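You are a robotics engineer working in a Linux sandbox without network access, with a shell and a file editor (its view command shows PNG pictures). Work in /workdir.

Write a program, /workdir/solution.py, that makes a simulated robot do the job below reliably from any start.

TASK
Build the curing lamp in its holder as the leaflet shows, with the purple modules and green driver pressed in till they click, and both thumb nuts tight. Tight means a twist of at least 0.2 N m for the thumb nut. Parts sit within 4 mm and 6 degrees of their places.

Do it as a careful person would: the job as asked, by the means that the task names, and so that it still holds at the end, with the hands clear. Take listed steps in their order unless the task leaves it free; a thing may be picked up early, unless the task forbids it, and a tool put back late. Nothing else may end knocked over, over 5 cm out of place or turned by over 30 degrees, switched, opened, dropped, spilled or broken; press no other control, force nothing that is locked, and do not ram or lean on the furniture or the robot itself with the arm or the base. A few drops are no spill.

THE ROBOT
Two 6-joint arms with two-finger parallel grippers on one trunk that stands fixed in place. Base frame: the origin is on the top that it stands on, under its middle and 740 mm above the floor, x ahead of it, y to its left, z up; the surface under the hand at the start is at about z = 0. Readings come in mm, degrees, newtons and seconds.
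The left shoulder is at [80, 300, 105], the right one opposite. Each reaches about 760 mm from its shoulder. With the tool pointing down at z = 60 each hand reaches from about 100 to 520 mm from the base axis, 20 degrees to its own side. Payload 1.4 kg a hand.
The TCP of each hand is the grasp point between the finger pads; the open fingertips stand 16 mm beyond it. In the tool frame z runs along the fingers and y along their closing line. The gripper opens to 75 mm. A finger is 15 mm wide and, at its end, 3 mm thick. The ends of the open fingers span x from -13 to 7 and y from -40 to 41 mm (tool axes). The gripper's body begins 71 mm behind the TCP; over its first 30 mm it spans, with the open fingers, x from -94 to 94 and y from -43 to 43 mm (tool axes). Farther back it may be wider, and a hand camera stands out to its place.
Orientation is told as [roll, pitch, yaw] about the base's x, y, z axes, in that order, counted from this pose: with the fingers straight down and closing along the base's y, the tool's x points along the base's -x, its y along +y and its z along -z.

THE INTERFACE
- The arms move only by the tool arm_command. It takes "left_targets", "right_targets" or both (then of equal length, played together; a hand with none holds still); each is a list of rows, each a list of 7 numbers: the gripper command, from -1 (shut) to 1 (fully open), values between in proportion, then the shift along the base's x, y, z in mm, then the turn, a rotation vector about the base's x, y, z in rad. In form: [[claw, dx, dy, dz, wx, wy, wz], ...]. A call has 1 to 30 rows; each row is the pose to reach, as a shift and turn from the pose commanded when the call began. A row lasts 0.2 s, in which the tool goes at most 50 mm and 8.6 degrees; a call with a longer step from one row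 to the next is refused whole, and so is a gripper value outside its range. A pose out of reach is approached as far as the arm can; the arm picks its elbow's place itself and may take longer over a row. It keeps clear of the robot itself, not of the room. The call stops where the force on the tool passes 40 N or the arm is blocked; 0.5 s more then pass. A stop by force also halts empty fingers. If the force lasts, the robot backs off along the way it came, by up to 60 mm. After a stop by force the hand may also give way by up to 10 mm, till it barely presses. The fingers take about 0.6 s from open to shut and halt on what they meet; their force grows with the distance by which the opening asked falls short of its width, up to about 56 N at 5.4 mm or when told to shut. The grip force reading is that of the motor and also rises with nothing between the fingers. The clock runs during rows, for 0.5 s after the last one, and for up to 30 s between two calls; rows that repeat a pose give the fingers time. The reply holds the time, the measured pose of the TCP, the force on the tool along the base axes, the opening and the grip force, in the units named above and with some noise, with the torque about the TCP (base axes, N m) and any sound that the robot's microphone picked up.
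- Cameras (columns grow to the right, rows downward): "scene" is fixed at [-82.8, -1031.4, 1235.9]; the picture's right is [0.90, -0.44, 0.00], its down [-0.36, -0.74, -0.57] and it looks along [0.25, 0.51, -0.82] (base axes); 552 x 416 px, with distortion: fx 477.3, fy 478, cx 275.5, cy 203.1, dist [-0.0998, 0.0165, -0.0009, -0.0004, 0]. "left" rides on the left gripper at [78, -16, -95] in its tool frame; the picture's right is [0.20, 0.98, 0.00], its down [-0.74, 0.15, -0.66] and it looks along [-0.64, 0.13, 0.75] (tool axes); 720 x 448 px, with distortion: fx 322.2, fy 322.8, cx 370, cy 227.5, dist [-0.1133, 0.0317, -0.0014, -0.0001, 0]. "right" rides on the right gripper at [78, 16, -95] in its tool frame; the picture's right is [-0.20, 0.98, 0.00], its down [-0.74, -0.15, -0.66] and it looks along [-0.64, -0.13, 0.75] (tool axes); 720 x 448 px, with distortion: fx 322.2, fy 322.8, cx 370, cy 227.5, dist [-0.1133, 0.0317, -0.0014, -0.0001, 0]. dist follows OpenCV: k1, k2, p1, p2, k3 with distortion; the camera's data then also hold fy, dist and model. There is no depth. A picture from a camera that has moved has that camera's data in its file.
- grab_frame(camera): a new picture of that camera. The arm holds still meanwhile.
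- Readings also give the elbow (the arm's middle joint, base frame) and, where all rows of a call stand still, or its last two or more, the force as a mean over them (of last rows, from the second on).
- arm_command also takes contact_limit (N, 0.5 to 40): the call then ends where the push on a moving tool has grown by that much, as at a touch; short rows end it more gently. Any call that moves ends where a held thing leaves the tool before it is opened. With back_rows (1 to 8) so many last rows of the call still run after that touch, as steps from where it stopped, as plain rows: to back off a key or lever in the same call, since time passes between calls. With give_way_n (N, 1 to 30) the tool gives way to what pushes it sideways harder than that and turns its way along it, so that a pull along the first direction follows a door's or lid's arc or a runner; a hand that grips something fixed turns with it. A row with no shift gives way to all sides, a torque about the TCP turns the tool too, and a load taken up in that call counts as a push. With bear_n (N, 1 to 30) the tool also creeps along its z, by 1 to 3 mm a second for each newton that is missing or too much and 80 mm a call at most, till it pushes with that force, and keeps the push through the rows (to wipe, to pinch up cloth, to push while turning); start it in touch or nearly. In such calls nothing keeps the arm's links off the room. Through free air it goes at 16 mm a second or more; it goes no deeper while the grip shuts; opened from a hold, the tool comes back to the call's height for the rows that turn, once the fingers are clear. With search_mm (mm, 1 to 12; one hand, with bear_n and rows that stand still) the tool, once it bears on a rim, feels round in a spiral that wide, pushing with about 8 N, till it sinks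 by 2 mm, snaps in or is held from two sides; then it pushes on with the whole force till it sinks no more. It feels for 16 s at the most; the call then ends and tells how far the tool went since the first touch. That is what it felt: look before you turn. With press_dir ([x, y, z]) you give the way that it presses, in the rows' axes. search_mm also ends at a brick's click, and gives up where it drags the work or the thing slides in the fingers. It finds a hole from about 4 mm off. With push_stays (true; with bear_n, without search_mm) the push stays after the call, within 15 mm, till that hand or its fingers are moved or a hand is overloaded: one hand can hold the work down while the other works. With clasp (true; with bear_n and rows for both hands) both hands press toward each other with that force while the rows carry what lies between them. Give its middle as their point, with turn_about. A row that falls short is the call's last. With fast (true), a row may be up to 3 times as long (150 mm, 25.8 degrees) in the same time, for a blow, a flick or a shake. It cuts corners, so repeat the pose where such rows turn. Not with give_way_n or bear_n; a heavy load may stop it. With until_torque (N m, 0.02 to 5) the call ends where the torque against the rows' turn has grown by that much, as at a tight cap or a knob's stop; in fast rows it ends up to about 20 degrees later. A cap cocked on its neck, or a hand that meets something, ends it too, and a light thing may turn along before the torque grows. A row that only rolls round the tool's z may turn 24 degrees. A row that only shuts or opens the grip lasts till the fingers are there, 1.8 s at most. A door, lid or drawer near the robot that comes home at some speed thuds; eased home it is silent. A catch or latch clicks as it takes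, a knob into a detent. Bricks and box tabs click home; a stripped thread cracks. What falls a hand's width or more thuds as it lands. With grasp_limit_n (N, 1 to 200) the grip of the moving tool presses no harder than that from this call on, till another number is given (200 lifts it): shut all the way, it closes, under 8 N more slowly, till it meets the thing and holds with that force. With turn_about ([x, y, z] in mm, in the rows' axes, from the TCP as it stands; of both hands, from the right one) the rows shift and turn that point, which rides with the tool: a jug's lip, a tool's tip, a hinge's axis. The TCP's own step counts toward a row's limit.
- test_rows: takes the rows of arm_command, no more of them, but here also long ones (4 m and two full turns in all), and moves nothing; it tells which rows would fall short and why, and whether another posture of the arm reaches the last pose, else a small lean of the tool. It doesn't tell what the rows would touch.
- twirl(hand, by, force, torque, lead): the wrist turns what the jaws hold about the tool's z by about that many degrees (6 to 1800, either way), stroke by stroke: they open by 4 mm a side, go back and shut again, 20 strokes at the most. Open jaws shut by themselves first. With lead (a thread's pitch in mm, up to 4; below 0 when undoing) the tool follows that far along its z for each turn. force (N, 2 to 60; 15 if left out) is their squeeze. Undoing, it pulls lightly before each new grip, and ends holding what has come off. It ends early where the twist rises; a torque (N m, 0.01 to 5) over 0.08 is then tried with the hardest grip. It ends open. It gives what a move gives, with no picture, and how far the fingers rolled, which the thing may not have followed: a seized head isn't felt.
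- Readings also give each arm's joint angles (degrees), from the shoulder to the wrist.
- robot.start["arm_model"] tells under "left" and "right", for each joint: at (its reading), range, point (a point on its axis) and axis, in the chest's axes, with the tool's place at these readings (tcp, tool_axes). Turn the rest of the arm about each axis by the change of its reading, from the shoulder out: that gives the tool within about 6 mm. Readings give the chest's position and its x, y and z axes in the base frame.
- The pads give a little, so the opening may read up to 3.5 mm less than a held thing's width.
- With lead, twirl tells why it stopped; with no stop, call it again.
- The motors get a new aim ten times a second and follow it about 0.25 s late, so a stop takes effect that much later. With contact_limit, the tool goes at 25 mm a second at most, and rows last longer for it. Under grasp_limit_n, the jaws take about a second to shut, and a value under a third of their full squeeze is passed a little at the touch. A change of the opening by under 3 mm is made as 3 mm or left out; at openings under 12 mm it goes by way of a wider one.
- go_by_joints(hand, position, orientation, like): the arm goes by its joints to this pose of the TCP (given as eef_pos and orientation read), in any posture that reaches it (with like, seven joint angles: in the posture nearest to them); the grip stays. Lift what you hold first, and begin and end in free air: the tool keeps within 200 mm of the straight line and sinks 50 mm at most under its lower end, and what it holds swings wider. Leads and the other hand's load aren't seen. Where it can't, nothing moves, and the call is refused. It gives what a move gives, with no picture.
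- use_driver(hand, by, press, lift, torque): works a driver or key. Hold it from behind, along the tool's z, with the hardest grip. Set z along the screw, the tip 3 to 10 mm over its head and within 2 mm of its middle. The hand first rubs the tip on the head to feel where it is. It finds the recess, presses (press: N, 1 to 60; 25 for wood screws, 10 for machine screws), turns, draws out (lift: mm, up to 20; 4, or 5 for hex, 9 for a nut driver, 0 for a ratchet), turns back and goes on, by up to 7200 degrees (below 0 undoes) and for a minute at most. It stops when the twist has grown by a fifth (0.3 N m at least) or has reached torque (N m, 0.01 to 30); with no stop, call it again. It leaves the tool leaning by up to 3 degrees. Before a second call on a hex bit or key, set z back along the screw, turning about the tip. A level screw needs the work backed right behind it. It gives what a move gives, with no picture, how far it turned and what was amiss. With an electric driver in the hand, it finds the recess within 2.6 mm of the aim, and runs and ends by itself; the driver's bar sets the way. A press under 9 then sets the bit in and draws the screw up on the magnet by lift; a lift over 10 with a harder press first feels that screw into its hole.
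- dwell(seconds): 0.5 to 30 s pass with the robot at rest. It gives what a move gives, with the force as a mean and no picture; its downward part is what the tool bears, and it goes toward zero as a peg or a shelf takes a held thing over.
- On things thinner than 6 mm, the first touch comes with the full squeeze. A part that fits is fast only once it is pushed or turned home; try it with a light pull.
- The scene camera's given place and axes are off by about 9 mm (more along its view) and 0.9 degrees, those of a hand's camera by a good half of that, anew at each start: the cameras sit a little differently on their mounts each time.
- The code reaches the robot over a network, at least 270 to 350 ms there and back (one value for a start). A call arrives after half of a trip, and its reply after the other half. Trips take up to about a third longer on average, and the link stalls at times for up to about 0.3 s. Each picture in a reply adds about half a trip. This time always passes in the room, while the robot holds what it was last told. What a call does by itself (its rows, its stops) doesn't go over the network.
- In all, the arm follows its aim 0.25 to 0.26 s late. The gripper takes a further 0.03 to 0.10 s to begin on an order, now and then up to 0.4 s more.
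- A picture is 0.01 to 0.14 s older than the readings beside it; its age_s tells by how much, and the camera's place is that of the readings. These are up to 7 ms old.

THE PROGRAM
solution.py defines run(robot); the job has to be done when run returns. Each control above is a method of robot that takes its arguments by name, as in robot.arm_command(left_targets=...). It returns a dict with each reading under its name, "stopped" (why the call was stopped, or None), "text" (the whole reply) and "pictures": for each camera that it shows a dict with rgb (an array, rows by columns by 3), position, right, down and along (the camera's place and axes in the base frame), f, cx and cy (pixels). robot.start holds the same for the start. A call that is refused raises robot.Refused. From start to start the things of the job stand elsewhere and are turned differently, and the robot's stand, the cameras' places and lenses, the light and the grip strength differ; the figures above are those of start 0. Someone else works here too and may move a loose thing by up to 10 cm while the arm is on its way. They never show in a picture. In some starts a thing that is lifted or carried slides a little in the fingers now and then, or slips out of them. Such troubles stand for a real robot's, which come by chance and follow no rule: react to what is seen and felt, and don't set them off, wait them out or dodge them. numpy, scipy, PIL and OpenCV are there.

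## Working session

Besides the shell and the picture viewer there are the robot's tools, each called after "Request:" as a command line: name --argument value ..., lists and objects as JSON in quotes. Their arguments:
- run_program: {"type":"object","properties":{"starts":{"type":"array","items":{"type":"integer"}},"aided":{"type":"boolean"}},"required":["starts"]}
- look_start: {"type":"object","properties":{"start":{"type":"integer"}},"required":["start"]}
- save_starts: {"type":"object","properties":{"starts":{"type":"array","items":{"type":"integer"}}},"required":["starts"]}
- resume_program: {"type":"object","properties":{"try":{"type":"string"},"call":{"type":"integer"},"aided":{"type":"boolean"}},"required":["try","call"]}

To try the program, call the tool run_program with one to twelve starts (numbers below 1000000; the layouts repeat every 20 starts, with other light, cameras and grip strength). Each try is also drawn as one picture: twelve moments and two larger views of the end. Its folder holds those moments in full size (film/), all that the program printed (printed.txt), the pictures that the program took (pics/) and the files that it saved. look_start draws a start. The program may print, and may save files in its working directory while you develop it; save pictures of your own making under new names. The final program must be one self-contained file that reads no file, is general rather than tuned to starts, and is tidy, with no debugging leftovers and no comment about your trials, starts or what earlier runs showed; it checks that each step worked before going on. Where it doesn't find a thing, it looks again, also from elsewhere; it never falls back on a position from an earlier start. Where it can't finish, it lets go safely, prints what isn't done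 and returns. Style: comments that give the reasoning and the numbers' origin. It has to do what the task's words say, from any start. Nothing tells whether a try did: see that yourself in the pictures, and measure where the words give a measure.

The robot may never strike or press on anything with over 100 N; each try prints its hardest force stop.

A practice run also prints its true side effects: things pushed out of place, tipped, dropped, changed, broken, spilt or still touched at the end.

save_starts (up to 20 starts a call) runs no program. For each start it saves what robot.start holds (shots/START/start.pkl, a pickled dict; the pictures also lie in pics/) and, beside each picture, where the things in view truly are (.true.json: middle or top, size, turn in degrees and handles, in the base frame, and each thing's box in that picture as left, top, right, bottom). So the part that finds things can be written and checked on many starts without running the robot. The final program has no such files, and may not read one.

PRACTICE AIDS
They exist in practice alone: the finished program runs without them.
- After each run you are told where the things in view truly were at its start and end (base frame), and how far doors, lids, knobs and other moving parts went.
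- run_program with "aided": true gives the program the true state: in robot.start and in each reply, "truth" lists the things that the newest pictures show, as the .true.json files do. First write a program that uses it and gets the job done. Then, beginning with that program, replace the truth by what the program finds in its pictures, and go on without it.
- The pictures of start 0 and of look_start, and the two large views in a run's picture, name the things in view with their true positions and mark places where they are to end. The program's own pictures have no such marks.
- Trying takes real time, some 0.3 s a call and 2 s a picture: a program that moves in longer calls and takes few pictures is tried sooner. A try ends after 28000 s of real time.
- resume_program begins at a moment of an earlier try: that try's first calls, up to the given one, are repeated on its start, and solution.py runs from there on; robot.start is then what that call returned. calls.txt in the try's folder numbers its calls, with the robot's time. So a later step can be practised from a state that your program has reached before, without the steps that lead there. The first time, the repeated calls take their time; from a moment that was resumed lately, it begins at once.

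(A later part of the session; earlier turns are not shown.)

```bash
cd /workdir; cat src/d_picture.py src/e_arm.py src/e_arm2.py
```

```text
# ---------------------------------------------------------------------------
# Pictures, and fitting a shape to one
# ---------------------------------------------------------------------------

def sample(image, pixels, method=cv2.INTER_LINEAR):
    return cv2.remap(image, pixels.astype(np.float32), None, method, borderMode=cv2.BORDER_REPLICATE)


def weigh(step, colour):
    return np.where(colour.any(axis=-1), dot(step, colour), np.sqrt((step ** 2).mean(axis=-1)))


def lattice(spans, pitches):
    """All points of a grid round zero."""
    lines = [pitch * np.arange(-round(span / pitch), round(span / pitch) + 1) for span, pitch in zip(spans, pitches)]
    return np.stack(np.meshgrid(*lines), axis=-1).reshape(-1, len(lines))


class Picture:
    """A picture with its lens. Points are given in the camera's own frame."""

    def __init__(self, data):
        self.rgb = data['rgb'].astype(np.float32)
        # Differences of logarithms hold in any brightness and colour cast; 10 levels calm the grain.
        self.tone = np.log(cv2.GaussianBlur(self.rgb, (0, 0), 0.8) + 10)
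        self.size = np.array(self.rgb.shape[1::-1])
        self.focal = np.array([data['f'], data.get('fy', data['f'])])
        self.centre = np.array([data['cx'], data['cy']])
        self.lens = data.get('dist', np.zeros(5))
        axes = np.array([data['right'], data['down'], data['along']]).T
        self.told = frame(data['position'], Rotation.from_matrix(axes).as_matrix())

    def bend(self, flat):
        k1, k2, p1, p2, k3 = self.lens
        x, y = flat[..., 0], flat[..., 1]
        r2 = np.minimum(x * x + y * y, 3.0)  # the polynomial only holds inside the picture
        gain = 1 + r2 * (k1 + r2 * (k2 + r2 * k3))
        return np.stack([x * gain + 2 * p1 * x * y + p2 * (r2 + 2 * x * x),
                         y * gain + 2 * p2 * x * y + p1 * (r2 + 2 * y * y)], axis=-1)

    def pixels(self, points):
        flat = np.clip(points[..., :2] / np.maximum(points[..., 2:], 1e-3), -9, 9)
        return self.bend(flat) * self.focal + self.centre

    def rays(self, pixels):
        bent = (np.asarray(pixels, float) - self.centre) / self.focal
        flat = bent.copy()
        for _ in range(10):
            flat += bent - self.bend(flat)
        return np.concatenate([flat, np.ones_like(flat[..., :1])], axis=-1)

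    def inside(self, pixels, border=4):
        return np.all((pixels > border) & (pixels < self.size - 1 - border), axis=-1)

    def outline(self, shape, pose, covers):
        """The shape's samples that this picture should show, with pixels and normals.

        covers lists (shape, pose) of what may stand in the way, in the camera's frame too.
        """
        place, tangent, out, colour = shape.seen_from(inverse(pose)[:3, 3])
        points = apply(pose, place)
        pixels = self.pixels(points)
        keep = self.inside(pixels) & (points[:, 2] > 15)
        for cover, where in covers:
            back = inverse(where)
            keep[keep] = ~cover.blocks(back[:3, 3], apply(back, points[keep]), margin=1.0)
        place, tangent, out, colour, pixels = (a[keep] for a in (place, tangent, out, colour, pixels))
        along = unit(self.pixels(apply(pose, place + 0.1 * tangent)) - pixels)
        normal = along[:, ::-1] * [-1, 1]
        normal *= np.sign(dot(normal, self.pixels(apply(pose, place + 0.1 * out)) - pixels))[:, None]
        return place, pixels, normal, colour

    def find_edges(self, pixels, normal, colour, reach):
        """Offset along each normal of the best step of the right colour, and its height."""
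        pitch = 0.5
        offsets = np.arange(-reach - 1.5, reach + 1.6, pitch)
        spots = (pixels[:, None, None] + offsets[:, None, None] * normal[:, None, None]
                 + np.array([-1.5, 0, 1.5])[:, None] * (normal[:, ::-1] * [-1, 1])[:, None, None])
        profile = sample(self.rgb, spots.reshape(len(pixels), -1, 2), cv2.INTER_CUBIC)
        profile = profile.reshape(len(pixels), -1, 3, 3).mean(axis=2)
        rise, offsets = weigh(profile[:, 4:] - profile[:, :-4], colour[:, None]), offsets[2:-2]
        peak = (rise[:, 1:-1] >= rise[:, :-2]) & (rise[:, 1:-1] > rise[:, 2:]) & (rise[:, 1:-1] > 0)
        # The root keeps a strong edge far off from outbidding a fair one close by.
        merit = peak * np.sqrt(np.abs(rise[:, 1:-1])) * np.exp(-0.5 * (offsets[1:-1] / reach) ** 2)
        row, best = np.arange(len(pixels)), merit.argmax(axis=1) + 1
        before, height, after = rise[row, best - 1], rise[row, best], rise[row, best + 1]
        fine = np.clip(0.5 * (before - after) / (before - 2 * height + after - 1e-9), -0.5, 0.5)
        return offsets[best] + pitch * fine, np.where(peak.any(axis=1), height, 0)

    def slide(self, shape, pose, covers, shifts, gap):
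        """Tries the shape at each shift; returns the best contrast across its edges and that pose."""
        place, pixels, normal, colour = self.outline(shape, pose, covers)
        some = np.arange(len(place))
        if np.linalg.matrix_rank(shifts) == 1:  # edges that run along the shifts tell nothing
            some = some[np.abs(dot(normal, unit(self.pixels(apply(pose, place) + unit(shifts[0])) - pixels))) > 0.6]
        if len(some) < 6:
            return -1.0, pose
        some = some[np.linspace(0, len(some) - 1, min(len(some), 90)).astype(int)]
        pixels = self.pixels(apply(pose, place[some]) + shifts[:, None])
        step = sample(self.tone, pixels + gap * normal[some]) - sample(self.tone, pixels - gap * normal[some])
        contrast = np.tanh(weigh(step, colour[some]) / 0.3).mean(axis=1)  # no single edge may outbid the rest
        return contrast.max(), shifted(pose, shifts[contrast.argmax()])


class Fit:
    """A shape's pose in a picture's camera frame, from its edges and what was expected.

    spread gives the standard deviations of the expectation (mm and degrees, in
    the shape's axes). The result holds the pose, the information that the
    edges alone gave (with the step to their own optimum weighted by it), and
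    the share of the expected edges that were there.
    """

    MIN_STEP = 4.0  # grey levels; the grain of the cameras stays below this
    NOISE = 1.5     # px a sample; far above its scatter, as neighbours err alike

    def __init__(self, picture, shape, expected, spread, covers=(), reach=6, start=None):
        self.pose = expected if start is None else start
        self.information, self.pull = np.zeros((6, 6)), np.zeros(6)
        self.share, self.count = 0.0, 0
        prior = np.diag(1 / np.asarray(spread, float) ** 2)
        for span in [r for r in (20, 14, 9, 6, 4, 3) if r <= reach] + [2, 2]:
            place, pixels, normal, colour = picture.outline(shape, self.pose, covers)
            if len(place) < 8:
                self.share, self.count = 0.0, 0
                return
            offset, height = picture.find_edges(pixels, normal, colour, span)
            trust = np.clip(height / self.MIN_STEP - 1, 0, 2) / 2
            goal = pixels + offset[:, None] * normal
            slope = np.stack([dot(picture.pixels(apply(self.pose @ nudge(step), place)) - pixels, normal) / 0.01
                              for step in 0.01 * np.eye(6)], axis=1)
            for scale in (span, span / 2, span / 4, span / 4):
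                miss = dot(goal - picture.pixels(apply(self.pose, place)), normal)
                weight = trust / (1 + (miss / scale) ** 2) ** 2 / self.NOISE ** 2
                self.information = slope.T @ (slope * weight[:, None])
                self.pull = slope.T @ (weight * miss)
                step = np.linalg.solve(self.information + prior,
                                       self.pull - prior @ step_of(inverse(expected) @ self.pose))
                self.pose = self.pose @ nudge(step)
                self.pull -= self.information @ step
        self.found = (trust > 0) & (np.abs(miss) < 1.0)
        self.place, self.goal, self.normal, self.miss, self.trust = place, goal, normal, miss, trust
        self.count = int(self.found.sum())
        self.share = self.count / len(place)


# ---------------------------------------------------------------------------
# The arms
# ---------------------------------------------------------------------------

DOWN = np.diag([-1.0, 1.0, -1.0])  # tool axes with the fingers straight down


class Relief:
    """The height at which a hand may pass each place: over a level, and over the points of taller things."""

    CELL, MARGIN = 5.0, 16.0  # mm; the arm sags and trails by up to 10

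    def __init__(self, level, points=np.zeros((0, 3))):
        heights = np.full((400, 400), float(level))
        np.maximum.at(heights, self.cells(points), points[:, 2])
        self.heights = cv2.dilate(heights, np.ones((11, 11))) + self.MARGIN

    def cells(self, points):
        return tuple(np.clip(points[:, :2] / self.CELL + 200, 0, 399).astype(int).T)

    def lack(self, points):
        """How far the points have to rise."""
        return (self.heights[self.cells(points)] - points[:, 2]).max()


HIGH = Relief(STUD_TOP + 12)  # clears the whole lamp, wherever it stands


class Linkage:
    """An arm's kinematics in closed form: a swivel, three parallel joints and two that cross."""

    STRAIGHT = np.array([0, 0, 90, 90, 90, 0.0])  # upper arm upright, forearm level, tool down
    AXES = (Z, Y, Y, Y, -X, -Z)

    def __init__(self, model, chest):
        real = [i for i, axis in enumerate(model['axis']) if np.any(axis)]
        now, self.limits, points, axes = (np.array(model[key], float)[real] for key in ('at', 'range', 'point', 'axis'))
        pose, places = frame(chest), []
        for angle, point, axis in zip(self.STRAIGHT - now, points, axes):
            places.append(apply(pose, point))
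            pose = pose @ frame(point, turn(unit(axis) * angle * DEG)) @ frame(-point)
        self.foot = places[0]
        wrist = at(places[5][0], self.foot[1], places[4][2])
        self.links = np.diff([0 * Z] + places[:4] + [wrist, wrist], axis=0)
        self.links[1:, 1] = 0
        self.tool = frame(apply(pose, model['tcp']) - wrist, DOWN)

    def frames(self, joints, base=np.eye(4)):
        """The frames of the six joints and, last, of the tool."""
        chain = [base]
        for link, axis, angle in zip(self.links, self.AXES, joints - self.STRAIGHT):
            chain.append(chain[-1] @ frame(link, turn(axis * angle * DEG)))
        return chain[1:] + [chain[-1] @ self.tool]

    def pose(self, joints):
        return self.frames(joints)[-1]

    def torques(self, joints, force):
        """What each joint must give, in N m, for the tool to push with a force."""
        *links, tool = self.frames(joints)
        return np.array([np.cross(link[:3, :3] @ axis, tool[:3, 3] - link[:3, 3]) @ force
                         for link, axis in zip(links, self.AXES)]) / 1000

    def solve(self, pose):
        """Joint angles for a tool pose; NaN where the arm is too short."""
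        wrist = pose @ inverse(self.tool)
        x, y, z = wrist[:3, 3] - self.foot
        swivel = np.arctan2(y, x)
        rest = turn(-swivel * Z) @ wrist[:3, :3]
        pitch = np.arctan2(rest[0, 2], rest[2, 2])
        # In the arm's plane a point is x - iz, so that a joint multiplies by exp(i angle).
        shoulder, upper, fore, last = self.links[1:5, 0] - 1j * self.links[1:5, 2]
        span = np.hypot(x, y) - 1j * z - shoulder - last * np.exp(1j * pitch)
        cosine = (abs(span) ** 2 - abs(upper) ** 2 - abs(fore) ** 2) / (2 * abs(upper * fore))
        if abs(cosine) > 1:
            return np.full(6, np.nan)
        elbow = np.arccos(cosine) - np.angle(fore / upper)
        lift = np.angle(span / (upper + fore * np.exp(1j * elbow)))
        return self.STRAIGHT + np.array([swivel, lift, elbow, pitch - lift - elbow, np.arcsin(np.clip(rest[1, 2], -1, 1)),
                                         -np.arctan2(rest[1, 0], rest[1, 1])]) / DEG

    def room(self, joints):
        """Degrees to the nearest joint limit."""
        return np.nan_to_num(np.minimum(joints - self.limits[:, 0], self.limits[:, 1] - joints), nan=-99).min()


class Arm:
    """An arm's readings and its moves. Poses are true ones, as far as it is calibrated."""

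    # Play between motor and link in degrees, each way. Gravity takes it up in the level joints.
    PLAY = np.array([0.13, 0, 0, 0, 0.07, 0.04])
    # Degrees by which friction makes each joint trail its command, and their change with each metre of reach.
    LAG, LAG_BY_REACH = np.array([0.24, 0.14, 0.5, 0.22, 0.4, 0.3]), np.array([0, 0.88, -0.7, 0, 0, 0])
    # Turns of the joints that add up to a descent of some 10 mm, and in which none stands still.
    APPROACH = np.array([0.7, 0.7, 1, -1.5, 0.9, 0.9])
    # The joints are springs; N m a degree, from how far they stay behind in a push.
    STIFFNESS = np.array([1.4, 1.4, 1.4, 0.17, 0.17, 0.17])
    ROW_MM, ROW_DEG = 40, 7  # inside the limits of a row, 50 mm and 8.6 degrees

    def __init__(self, link, side):
        self.link, self.side = link, side
        start = link.reply
        self.linkage = Linkage(start['arm_model'][side], np.array(start['chest position']))
        # Where the joints are, where they are wanted, and what the motors were told to that end.
        self.joints = self.aim = self.command = self.linkage.solve(self.told())
        self.errors = np.zeros(18)  # of the arm's foot (6), the joints (6) and the camera's mount (6)
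        self.seat = inverse(self.told()) @ Picture(start['pictures'][side]).told
        self.opening = self['grip_width']
        self.load, self.width = None, 0.0  # the part in the hand, and the opening at which it was taken
        self.heading = np.zeros(6)         # the way each joint last turned, from -1 to 1; 0 if not known
        self.trim = np.zeros(6)            # what this arm's lag differs by from the usual
        self.astray = self.parked = False

    def __getitem__(self, reading):
        return self.link.reply[f'{self.side}_{reading}']

    def told(self):
        return frame(self['eef_pos'], Rotation.from_euler('xyz', self['orientation'], degrees=True).as_matrix() @ DOWN)

    def read(self):
        motors = self.linkage.solve(self.told())
        if not np.isnan(motors).any():
            self.joints = np.clip(self.joints, motors - self.PLAY, motors + self.PLAY)

    def base(self):
        return frame(self.linkage.foot) @ nudge(self.errors[:6]) @ frame(-self.linkage.foot)

    def mount(self):
        """The camera in the tool's frame."""
        return self.seat @ nudge(self.errors[12:])

    def frames(self, joints):
        return self.linkage.frames(joints + self.errors[6:12], self.base())

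    def pose(self, joints=None):
        return self.frames(self.joints if joints is None else joints)[-1]

    def solve(self, pose):
        return self.linkage.solve(inverse(self.base()) @ pose) - self.errors[6:12]

    def radius(self, pose):
        return np.linalg.norm((pose[:3, 3] - self.linkage.foot)[:2])

    def give(self, joints, force=0 * Z):
        """Degrees by which the joints yield when the tool pushes with a force and bears its load."""
        return self.linkage.torques(joints, force + Z * (self.load.kind.weight if self.load else 0)) / self.STIFFNESS

    def send(self, postures, forces=0 * Z, **options):
        """Plays one row for each posture. Returns whether all of them were played out."""
        forces = np.broadcast_to(forces, (len(postures), 3))
        commands = [joints + self.give(joints, force) for joints, force in zip(postures, forces)]
        claw = min(self.opening / 37.5 - 1, 1)
        for first in range(0, len(commands), 30):
            begin, batch = self.linkage.pose(self.command), commands[first:first + 30]
            rows = [[claw, *(pose[:3, 3] - begin[:3, 3]), *turn_vector(pose[:3, :3] @ begin[:3, :3].T)]
                    for pose in map(self.linkage.pose, batch)]
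            reply = self.link.call('arm_command', **{f'{self.side}_targets': np.round(rows, 5).tolist()}, **options)
            if reply['stopped'] or 'out of reach' in reply['text']:
                self.regain()
                return False
            self.command = batch[-1]
        self.aim = postures[-1]
        return True

    def regain(self):
        """A stop leaves the command at an unknown place. A move by the joints, to where they are, sets it anew."""
        self.aim, self.command, self.astray = self.joints, self.joints, True
        pose = self.linkage.pose(self.joints)
        angles = Rotation.from_matrix(pose[:3, :3] @ DOWN).as_euler('xyz', degrees=True)
        self.link.call('go_by_joints', hand=self.side, position=pose[:3, 3].tolist(), orientation=angles.tolist(),
                       like=[float(angle) for angle in self['joint angles']])

    def follow(self, *legs, pace=1.0, **options):
        """Goes along legs of closely spaced postures, easing into and out of each."""
        postures, self.heading = [self.aim], np.zeros(6)
        for leg in legs:
            path = np.vstack([postures[-1], leg])
            poses = [self.linkage.pose(joints) for joints in path]
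            steps = np.array([step_of(inverse(a) @ b) for a, b in zip(poses, poses[1:])])
            rows = np.maximum(np.linalg.norm(steps[:, :3], axis=1) / self.ROW_MM,
                              np.linalg.norm(steps[:, 3:], axis=1) / self.ROW_DEG) / pace
            marks = np.r_[0, np.cumsum(rows + 1e-9)]
            speed = np.r_[0.5, np.ones(int(marks[-1])), 0.5]
            spots = np.cumsum(speed) / speed.sum() * marks[-1]
            postures += list(np.array([np.interp(spots, marks, column) for column in path.T]).T)
        return self.send(np.array(postures[1:]), **options)

    def line(self, pose):
        """Postures along the straight way from the command to a pose."""
        begin = self.pose(self.aim)
        step = step_of(inverse(begin) @ pose)
        count = 2 + int(max(np.linalg.norm(step[:3]) / 10, np.linalg.norm(step[3:]) / 2))
        return np.array([self.nearest(begin @ nudge(step * share)) for share in np.linspace(0, 1, count)[1:]])

    def nearest(self, pose):
        """The posture for a pose. Where the wrist can't keep its attitude so far out, the tool leans outward."""
        outward = unit((pose[:3, 3] - self.linkage.foot) * [1, 1, 0])
        low, high = self.linkage.limits.T
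        for lean in np.arange(0, 60, 0.5):
            joints = self.solve(frame(pose[:3, 3], turn(np.cross(outward, Z) * lean * DEG) @ pose[:3, :3]))
            if joints[3] < high[3] - 2 and joints[2] > low[2] + 10:
                return np.clip(joints, low + 1.5, high - 1.5)
        return self.aim

    def go(self, pose, pace=1.0, **options):
        return self.follow(self.line(pose), pace=pace, **options)

    def crossing(self, begin, end):
        """Tool poses from one posture to another: on the straight line, but round the arm's own foot."""
        foot = self.linkage.foot
        first, last = (self.pose(joints)[:3, 3] - foot for joints in (begin, end))
        least = min(200, np.linalg.norm(first[:2]), np.linalg.norm(last[:2]))
        for share in np.linspace(0, 1, 40):
            place, pose = first + share * (last - first), self.pose(begin + share * (end - begin))
            place[:2] *= max(1, least / np.linalg.norm(place[:2]))
            yield frame(foot + place, turn(Z * (bearing(place) - bearing(pose[:3, 3] - foot)) * DEG) @ pose[:3, :3])

    def travel(self, pose, relief):
        """Goes up, over and down to a pose, no higher than the relief asks: what slips out won't fall far."""
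        self.astray = self.parked = False
        poses = list(self.crossing(self.aim, self.nearest(pose)))
        points = np.r_[hand_shape(round(self['grip_width'])).points[::4],
                       apply(self.load.grip, self.load.shape.points) if self.load else [16 * Z]]
        places = np.array([pose[:3, 3] for pose in poses])
        heights = places[:, 2] + [max(0, relief.lack(apply(pose, points))) for pose in poses]
        heights = (heights - np.linalg.norm(places[:, None, :2] - places[:, :2], axis=-1)).max(axis=1)  # slopes of 45 degrees
        up, down = ([shifted(poses[i], rise * Z) for rise in np.arange(0, heights[i] - places[i, 2], 10)] for i in (0, -1))
        over = [shifted(pose, rise * Z) for pose, rise in zip(poses, heights - places[:, 2])]
        legs = (up + over[:1], over, over[-1:] + down[::-1])
        return self.follow(*[np.array([self.nearest(pose) for pose in leg]) for leg in legs if len(leg) > 1],
                           pace=0.7 if self.load else 1.0)

    def lag(self):
        return self.LAG + self.LAG_BY_REACH * self.radius(self.pose()) / 1000 + self.trim

    def settle(self, pose, tolerance):
        """Brings the tool onto a pose close by, in free air.

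        Each joint comes from one side, so its lag is known but for chance; a few tries take care of that.
        """
        want = self.nearest(pose)
        for count in range(5):
            miss = (self.pose() - self.pose(want))[:3, 3]
            note('settle', count, tolerance, miss, self.trim)  #DBG
            near = np.linalg.norm(miss[:2]) < tolerance * (1 + count / 8) and abs(miss[2]) < max(1.5, tolerance)
            if near and self.heading.any():
                return
            self.heading = np.sign(self.APPROACH)
            lead = self.lag() * self.heading
            start = want - self.APPROACH - lead
            there = np.linspace(self.aim, start, 2 + int(np.abs(start - self.aim).max() / 2))[1:]
            down = want + lead - np.outer(np.r_[np.linspace(1, 0, 7), 0], self.APPROACH)
            if not self.send(np.vstack([there, start, down])):
                return
            self.aim, short = want, (want - self.joints) * self.heading
            if np.abs(short).max() < 1:  # more than that isn't the usual friction
                self.trim = np.clip(self.trim + 0.3 * short, -0.3, 0.3)
        say('UNSETTLED', (self.pose() - self.pose(want))[:3, 3], tolerance)  #DBG

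    def creep(self, poses, forces=0 * Z):
        """Plays small steps on from a settled pose, each joint led by its lag."""
        want, led = np.array([self.nearest(pose) for pose in poses]), []
        for joints, step in zip(want, np.diff(np.r_[[self.aim], want], axis=0)):
            self.heading = np.clip(self.heading + step / 0.15, -1, 1)
            led.append(joints + self.lag() * self.heading)
        if self.send(led, forces):
            self.aim = want[-1]

    def descend(self, tool, top, bottom):
        """Eases down the poses tool(height), 8 mm at a time, so that a finger that lands on something presses lightly."""
        heights = np.linspace(top, bottom, 2 + int((top - bottom) / 8))
        # Friction alone holds the tool back with up to 3 N, which is a long way where the arm is stretched.
        slack = max(4.5, (self.pose(self.aim + self.give(self.aim, 3 * Z)) - self.pose(self.aim))[2, 3])
        for upper, lower in zip(heights, heights[1:]):
            self.creep([tool(height) for height in np.r_[np.linspace(upper, lower, 4)[1:], lower]])
            note('descend', (self.pose() - tool(lower))[:3, 3])  #DBG
            if self.astray or self.pose()[2, 3] > tool(lower)[2, 3] + slack:
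                return False
        return True

    def overlook(self, place, aside=0):
        """The vantage from which a place and some 15 cm round it are in view."""
        way = (place - self.linkage.foot)[:2]
        radius = np.clip(np.linalg.norm(way) - 150, 180, 380)
        return bearing(way) + aside, radius, 190, 10 + (radius - 180) / 15

    def vantage(self, azimuth, radius, height, lean, toward=None):
        """A tool pose in polar terms round the swivel. The camera looks outward, or toward a place."""
        place = self.linkage.foot * [1, 1, 0] + turn(Z * azimuth * DEG) @ at(radius, 0, height)
        aside = 0 if toward is None else np.clip(wrap(bearing(toward - place) - azimuth), -105, 105)
        return hand_at(place, azimuth + aside, lean)

    def park(self):
        if not self.parked:
            self.parked = self.travel(self.vantage(55 * np.sign(self.linkage.foot[1]), 235, 215, 15), HIGH)

    def holds(self):
        return self.load is not None and self['grip_width'] > self.width - 4

    def grip(self, opening, **options):
        self.opening = opening
        return self.send(np.array([self.aim] * 2), **options)


class Link:
    """The robot, with its latest reply."""

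    def __init__(self, robot):
        self.robot, self.reply, self.snaps = robot, robot.start, 0
        self.arms = [Arm(self, side) for side in ('right', 'left')]

    def call(self, control, **arguments):
        try:
            self.reply = getattr(self.robot, control)(**arguments)
        except self.robot.Refused as refusal:  # nothing has moved, so the readings hold
            say('REFUSED', control, refusal)  #DBG
            self.reply = {**self.reply, 'stopped': str(refusal), 'text': ''}
        self.snaps += 'snap' in self.reply['text']
        for arm in self.arms:
            arm.read()
        return self.reply


def hand_at(place, yaw=0.0, lean=0.0):
    """Tool pose: the camera's side faces away from the yaw, and the fingertips lean toward it."""
    return frame(place, turn(Z * yaw * DEG) @ turn(-Y * lean * DEG) @ DOWN)
```

```bash
cd /workdir; cat src/f_view.py src/g_plan.py
```

```text
# ---------------------------------------------------------------------------
# Views from the hand cameras, and the calibration that they give
# ---------------------------------------------------------------------------

LAMP, BASE, HOLDER = lamp_shape(holder=True), lamp_shape(holder=False), holder_shape()
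CAMERA, SNAG = camera_shape(), snag_shape()
SIGHT = 480  # mm; farther off, the small parts are under 20 pixels wide


class View:
    """A picture and the arm's state when it was taken."""

    PITCH = 1.5                               # mm a cell in maps of the table
    BENCH = ((20, 560), (-900, 800))          # x and y of all that the hands can reach

    def __init__(self, arm, data):
        self.arm, self.picture = arm, Picture(data)
        self.joints, self.opening = arm.joints, round(arm['grip_width'], 1)
        self.held = [(arm.load.shape, arm.load.grip)] if arm.load else []

    def camera(self):
        return self.arm.pose(self.joints) @ self.arm.mount()

    def hand_covers(self):
        tool = inverse(self.arm.mount())
        return [(hand_shape(self.opening), tool)] + [(shape, tool @ grip) for shape, grip in self.held]

    def covers(self, things):
        back = inverse(self.camera())
        return self.hand_covers() + [(thing.shape, back @ thing.pose) for thing in things]

    @cached_property
    def clear(self):
        """Pixels that the hand and its load leave free."""
        columns, rows = self.picture.size
        rays = self.picture.rays(np.stack(np.meshgrid(np.arange(2, columns, 4), np.arange(2, rows, 4)), axis=-1))
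        hidden = np.zeros(rays.shape[:2], bool)
        for shape, pose in self.hand_covers():
            back = inverse(pose)
            hidden |= shape.blocks(back[:3, 3], apply(back, 300 * rays.reshape(-1, 3)), margin=1.5).reshape(hidden.shape)
        return cv2.resize((~hidden).astype(np.float32), (columns, rows), interpolation=cv2.INTER_NEAREST)

    def shows(self, thing):
        points = apply(inverse(self.camera()) @ thing.pose, thing.shape.points)
        pixels = self.picture.pixels(points)
        return np.mean(self.picture.inside(pixels) & (points[:, 2] > 15) & (np.linalg.norm(points, axis=1) < SIGHT)
                       & (sample(self.clear, pixels[None])[0] > 0.5)) > 0.9

    def from_above(self, image, height):
        """The image laid onto a level plane: the map, which of its cells were seen, and their places."""
        x, y = np.meshgrid(*(np.arange(*ends, self.PITCH) for ends in self.BENCH))
        places = np.stack([x, y, np.full(x.shape, height)], axis=-1)
        points = apply(inverse(self.camera()), places)
        pixels = self.picture.pixels(points)
        seen = self.picture.inside(pixels) & (points[..., 2] > 15) & (sample(self.clear, pixels) > 0.5)
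        left, top, width, depth = cv2.boundingRect(seen.astype(np.uint8))
        window = np.s_[top:top + depth + 1, left:left + width + 1]
        return sample(image, pixels[window]), seen[window], places[window]


def mean_over(values, seen, region):
    """Mean of the seen cells in a region round each cell, and the share of it that was seen."""
    region = region.astype(np.float32) / region.sum()
    share = cv2.filter2D(seen.astype(np.float32), -1, region, borderType=cv2.BORDER_CONSTANT)
    return cv2.filter2D(values * seen, -1, region, borderType=cv2.BORDER_CONSTANT) / (share + 1e-4), share


def ring(inner, outer):
    offsets = View.PITCH * np.arange(-int(outer / View.PITCH), int(outer / View.PITCH) + 1)
    radius = np.hypot(*np.meshgrid(offsets, offsets))
    return (radius >= inner) & (radius <= outer)


def peaks(score, least, apart, most):
    """Indices of the highest cells, at least so many mm apart."""
    size = 2 * int(apart / View.PITCH) + 1
    cells = np.argwhere((score > least) & (score == cv2.dilate(score, np.ones((size, size)))))
    return [tuple(cell) for cell in cells[np.argsort(-score[tuple(cells.T)])][:most]]


def find_fingers(view):
    """The tool's frame as the camera sees it, which tells how the camera sits on the hand."""
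    shape, pose = finger_shape(view.opening), inverse(view.arm.seat)
    for spans, pitches, gap in (((16, 16, 24), (1.5, 1.5, 4), 5), ((2, 2, 5), (0.5, 0.5, 1), 2.5)):
        pose = view.picture.slide(shape, pose, [], lattice(spans, pitches), gap)[1]
    return Fit(view.picture, shape, inverse(view.arm.seat), Calibration.MOUNT, start=pose)


def find_lamp(view):
    """The empty base, by the row of three black rings on its bright top. Needs no calibration."""
    tone, seen, places = view.from_above(view.picture.tone.mean(axis=2), DECK + 2)
    (inside, _), (band, share), (outside, _) = (mean_over(tone, seen, ring(*radii))
                                                for radii in ((0, 10), (12.5, 16), (19, 23)))
    score = (np.minimum(inside, outside) - band) * (share > 0.8)
    rings = [places[cell] for cell in peaks(score, 0.3, 15, 12)]
    camera, fits = view.camera(), []
    for first, middle, last in permutations(rings, 3):
        scale = 80 / np.linalg.norm(last - first)
        if 0.8 < scale < 1.25 and np.linalg.norm((first + last) / 2 - middle) < 4:
            # A row that looks too short is farther away than was thought.
            place = camera[:3, 3] + scale * (middle - camera[:3, 3])
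            yaw = bearing(last - first) - 90
            pose = start = inverse(camera) @ upright(place, yaw) @ frame(-at(0, MIDDLE, DECK + 2))
            for reach in (4, 9):
                fit = Fit(view.picture, LAMP, pose, (15, 15, 15, 4, 4, 4), view.hand_covers(), reach, start)
                start = fit.pose
            fits.append(fit)
    return max(fits, key=lambda fit: fit.share, default=None)


class Calibration:
    """Both arms' errors and the lamp's pose, by least squares over all views of the lamp.

    The readings are some degrees off, mostly through constant errors of the
    joints. The lamp is fixed and its shape is known, so it serves as the gauge.
    """

    # Standard deviations, mm and degrees.
    FOOT = (4, 4, 3, 0.8, 0.8, 0.8)
    JOINTS = (2,) * 6
    MOUNT = (6, 6, 6, 0.4, 0.4, 0.4)
    SLACK = np.array([0.15, 0.08, 0.08, 0.1, 0.12, 0.1])  # what differs from one view to the next
    ON_TABLE = (500, 500, 0.1, 0.02, 0.02, 90)

    def __init__(self, arms):
        self.arms, self.lamp = arms, None
        self.fingers, self.sightings = [], []

    def add_lamp(self, view, fit):
        if self.lamp is None:
            pose = view.camera() @ fit.pose
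            self.lamp = upright(pose[:3, 3] * [1, 1, 0], yaw_of(pose))
        self.sightings.append((view.arm, view.joints, fit))
        for _ in range(5):
            if self.adjust() < 0.3:
                break

    def add_fingers(self, view, fit):
        self.fingers.append((view.arm, fit))
        for _ in range(3):
            self.adjust()

    def columns(self, arm):
        return 6 + 18 * self.arms.index(arm) + np.arange(18)

    def weigh(self, arm, joints, fit):
        """A sighting's slopes by the unknowns, its information and its pull."""
        *links, tool = arm.frames(joints)
        camera, back = tool @ arm.mount(), inverse(self.lamp)
        hinges = np.stack([carry(back @ link)[:, 3:] @ axis for link, axis in zip(links, Linkage.AXES)], axis=1)
        slope = np.c_[np.eye(6), -carry(back @ arm.base() @ frame(arm.linkage.foot)), -hinges, -carry(back @ camera)]
        blur = np.linalg.inv(np.eye(6) + fit.information @ (hinges * self.SLACK ** 2) @ hinges.T)
        pull = blur @ (fit.pull - fit.information @ step_of(inverse(camera @ fit.pose) @ self.lamp))
        return slope, blur @ fit.information, pull

    def adjust(self):
        """One Gauss-Newton step; returns its size."""
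        lamp = np.eye(4) if self.lamp is None else self.lamp
        level = step_of(inverse(upright(lamp[:3, 3] * [1, 1, 0], yaw_of(lamp))) @ lamp)
        weights = 1 / np.array(self.ON_TABLE + (self.FOOT + self.JOINTS + self.MOUNT) * 2) ** 2
        normal, total = np.diag(weights), -weights * np.concatenate([level] + [arm.errors for arm in self.arms])
        terms = []
        for arm, fit in self.fingers:
            pull = fit.pull - fit.information @ step_of(inverse(arm.mount() @ fit.pose))
            terms.append((self.columns(arm)[12:], -carry(arm.mount()), fit.information, pull))
        for arm, joints, fit in self.sightings:
            terms.append((np.r_[:6, self.columns(arm)], *self.weigh(arm, joints, fit)))
        for columns, slope, information, pull in terms:
            normal[np.ix_(columns, columns)] += slope.T @ information @ slope
            total[columns] += slope.T @ pull
        step = np.linalg.solve(normal, total)
        for arm in self.arms:
            arm.errors = arm.errors + step[self.columns(arm)]
        if self.lamp is not None:
            self.lamp = self.lamp @ nudge(step[:6])
        return np.abs(step).max()


# ---------------------------------------------------------------------------
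# Kinds of part, and the choice of arm and grasp
# ---------------------------------------------------------------------------


class Kind:
    """What the job needs to know of a kind of part.

    size: along x, y and z. colour: weights whose sum is lower on its top than round it.
    tip: height of the fingertips over the foot in a grasp, so that they clear what the
    part goes into. guide: height over its seat at which that begins to guide it.
    weight: in N, from how far it makes the arm sag. grasps: yaws of the hand to the
    part, none if it is round. squeeze: in N; thin walls get less than the full grip.
    """

    def __init__(self, name, shape, size, colour, tip, guide, weight, grasps=(), squeeze=200):
        self.name, self.shape, self.size, self.colour = name, shape, np.array(size, float), colour
        self.tip, self.guide, self.weight, self.squeeze = tip, guide, weight, squeeze
        self.round, self.long, self.grasps = not grasps, size[1] > 100, grasps or (0,)
        self.turns = range(0, 360, 15 if self.round else 180)  # all look alike


MODULE = Kind('light module', module_shape(), (24, 24, 14), PURPLE, 8, 3.5, 0.1)
DRIVER = Kind('driver', driver_shape(), (44, 26, 36), GREEN, 16, 4.6, 0.6, (0, 90))
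REFLECTOR = Kind('reflector', reflector_shape(), (33, 33, 28), BRIGHT, 14, 9.5, 0.2, squeeze=30)
HOUSING = Kind('housing', housing_shape(), (50, 184, 56), DARK, 15, STUD_TOP - DECK, 2.6, (90,))
LENS = Kind('rod lens', lens_shape(), (20, 135, 20), PALE, 4.5, 18.75, 1.0, (90,))
HOOD = Kind('hood', hood_shape(), (50, 184, 24), ORANGE, 7, 19, 0.6, (90,))
NUT = Kind('thumb nut', nut_shape(), (26, 26, 16), GOLD, 7, 2, 0.3)


# The leaflet's steps: the kind of part and its seat, along the base and up.
STEPS = ([(MODULE, y, DECK) for y in SOCKETS] + [(DRIVER, DRIVER_SOCKET, DECK)]
         + [(REFLECTOR, y, 50.5) for y in SOCKETS]
         + [(HOUSING, MIDDLE, DECK), (LENS, MIDDLE, 82), (HOOD, MIDDLE, 83)]
         + [(NUT, y, STUD_TOP - 0.5) for y in STUDS])


class Thing:
    def __init__(self, shape, pose):
        self.shape, self.pose = shape, pose


class Part(Thing):
    """A part, and how well it was seen. In the tool's frame: how it was taken, and how it is held by now."""

    def __init__(self, kind, pose, merit=0.0):
        super().__init__(kind.shape, pose)
        self.kind, self.merit, self.taken, self.grip = kind, merit, None, None

    def overlaps(self, other):
        """Whether the two would fill the same place, so that one sighting is old or false."""
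        spines, room = [], -6  # mm that sightings may err by
        for part in (self, other):
            half = part.kind.size[:2] / 2
            spines.append(apply(part.pose, np.outer(np.linspace(-1, 1, 15), [*(half - half.min()), 0]))[:, :2])
            room += half.min()
        return np.linalg.norm(spines[0][:, None] - spines[1], axis=-1).min() < room


class Grasp:
    """The tool's pose in a part's frame. The hand may lean about the closing line, which adds reach.

    Where others stand close by, it may open with less to spare, or take a long part off its middle.
    """

    def __init__(self, kind, yaw, lean, spare=18, aside=0):
        self.kind, self.lean = kind, lean
        self.width = kind.size[0 if yaw else 1]
        self.opening = self.width + spare
        self.cost = (lean / 8) ** 2 + (18 - spare) / 2 + abs(aside) / 2
        # The part's axis passes the middle of the pads' share of it, 10 mm from the tips at most.
        pose = hand_at(0 * Z, yaw, lean)
        pads = apply(pose, (0, 0, 16 - min(kind.size[2] - kind.tip, 20) / 2))
        self.pose = shifted(pose, at(-pads[0], aside - pads[1], kind.tip - apply(pose, (6.2, 0, 16))[2]))


def clearance(tool, opening, things):
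    """Least distance of the hand and its camera from the things, and from the table."""
    hand, back = hand_shape(opening), inverse(tool)
    least = min(20, apply(tool, CAMERA.points)[:, 2].min() - 20)
    tips = apply(tool, hand.points[hand.points[:, 2] > 0])
    for thing in things:
        points = apply(back @ thing.pose, thing.shape.points)
        points = points[(np.abs(points[:, 0]) < 130) & (np.abs(points[:, 1]) < 90)]
        if len(points):
            least = min(least, hand.distance(points).min(), CAMERA.distance(points).min(),
                        thing.shape.distance(apply(inverse(thing.pose), tips)).min())
    return least


def effort(arm, tool, opening, lift, things):
    """A cost for holding a part in this pose: infinite where the hand can't be, high where it is tight."""
    postures = [arm.solve(shifted(tool, height * Z)) for height in (0, lift)]
    room = min(arm.linkage.room(joints) for joints in postures)
    # Nearer than this to the swivel, the hand or its camera would meet the arm's own foot.
    inner = np.linalg.norm((apply(tool, [(0, 0, 0), (100, 0, -90), (-90, 0, -90)]) - arm.linkage.foot)[:, :2], axis=1)
    if room < 2 or inner.min() < 90:
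        return np.inf
    gap = clearance(tool, opening, things)
    if gap < 1.5:
        return np.inf
    # A nearly straight elbow holds the tool unsteadily, and a nut needs room to turn clockwise.
    elbow, roll = postures[0][[2, 5]]
    return 30 / gap + 10 / room + 200 / (inner.min() - 80) + max(40 - elbow, 0) ** 2 / 25 + abs(roll + 40) / 50


def easiest(arm, pose, grasp, opening, lift, things):
    """The best of a part's equivalent poses for this grasp, with its cost."""
    poses = [pose @ upright(0 * Z, yaw) for yaw in grasp.kind.turns]
    costs = [effort(arm, turned @ grasp.pose, opening, lift, things) for turned in poses]
    return min(costs), poses[np.argmin(costs)]


class Transfer:
    """One way to take a part from where it stands to a goal."""

    def __init__(self, arm, grasp, part, goal, things):
        self.arm, self.grasp, self.part, self.goal = arm, grasp, part, None
        self.cost, self.origin = easiest(arm, part.pose, grasp, grasp.opening, 15, things)
        if self.cost < np.inf:
            cost, self.goal = easiest(arm, goal, grasp, grasp.width + 10, part.kind.guide + 6, things)
            self.cost += cost + grasp.cost


def best_transfer(arms, part, goal, things):
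    kind, ways = part.kind, []
    for spare, aside in [(18, 0), (10, 0)] + [(spare, aside) for spare in (18, 10) for aside in (-25, 25) if kind.long]:
        ways += [Transfer(arm, Grasp(kind, yaw, lean, spare, aside), part, goal, things)
                 for arm in arms for yaw in kind.grasps for lean in range(0, 31, 6)]
        if min(way.cost for way in ways) < 30:  # roomy enough
            break
    return min(ways, key=lambda way: way.cost)
```

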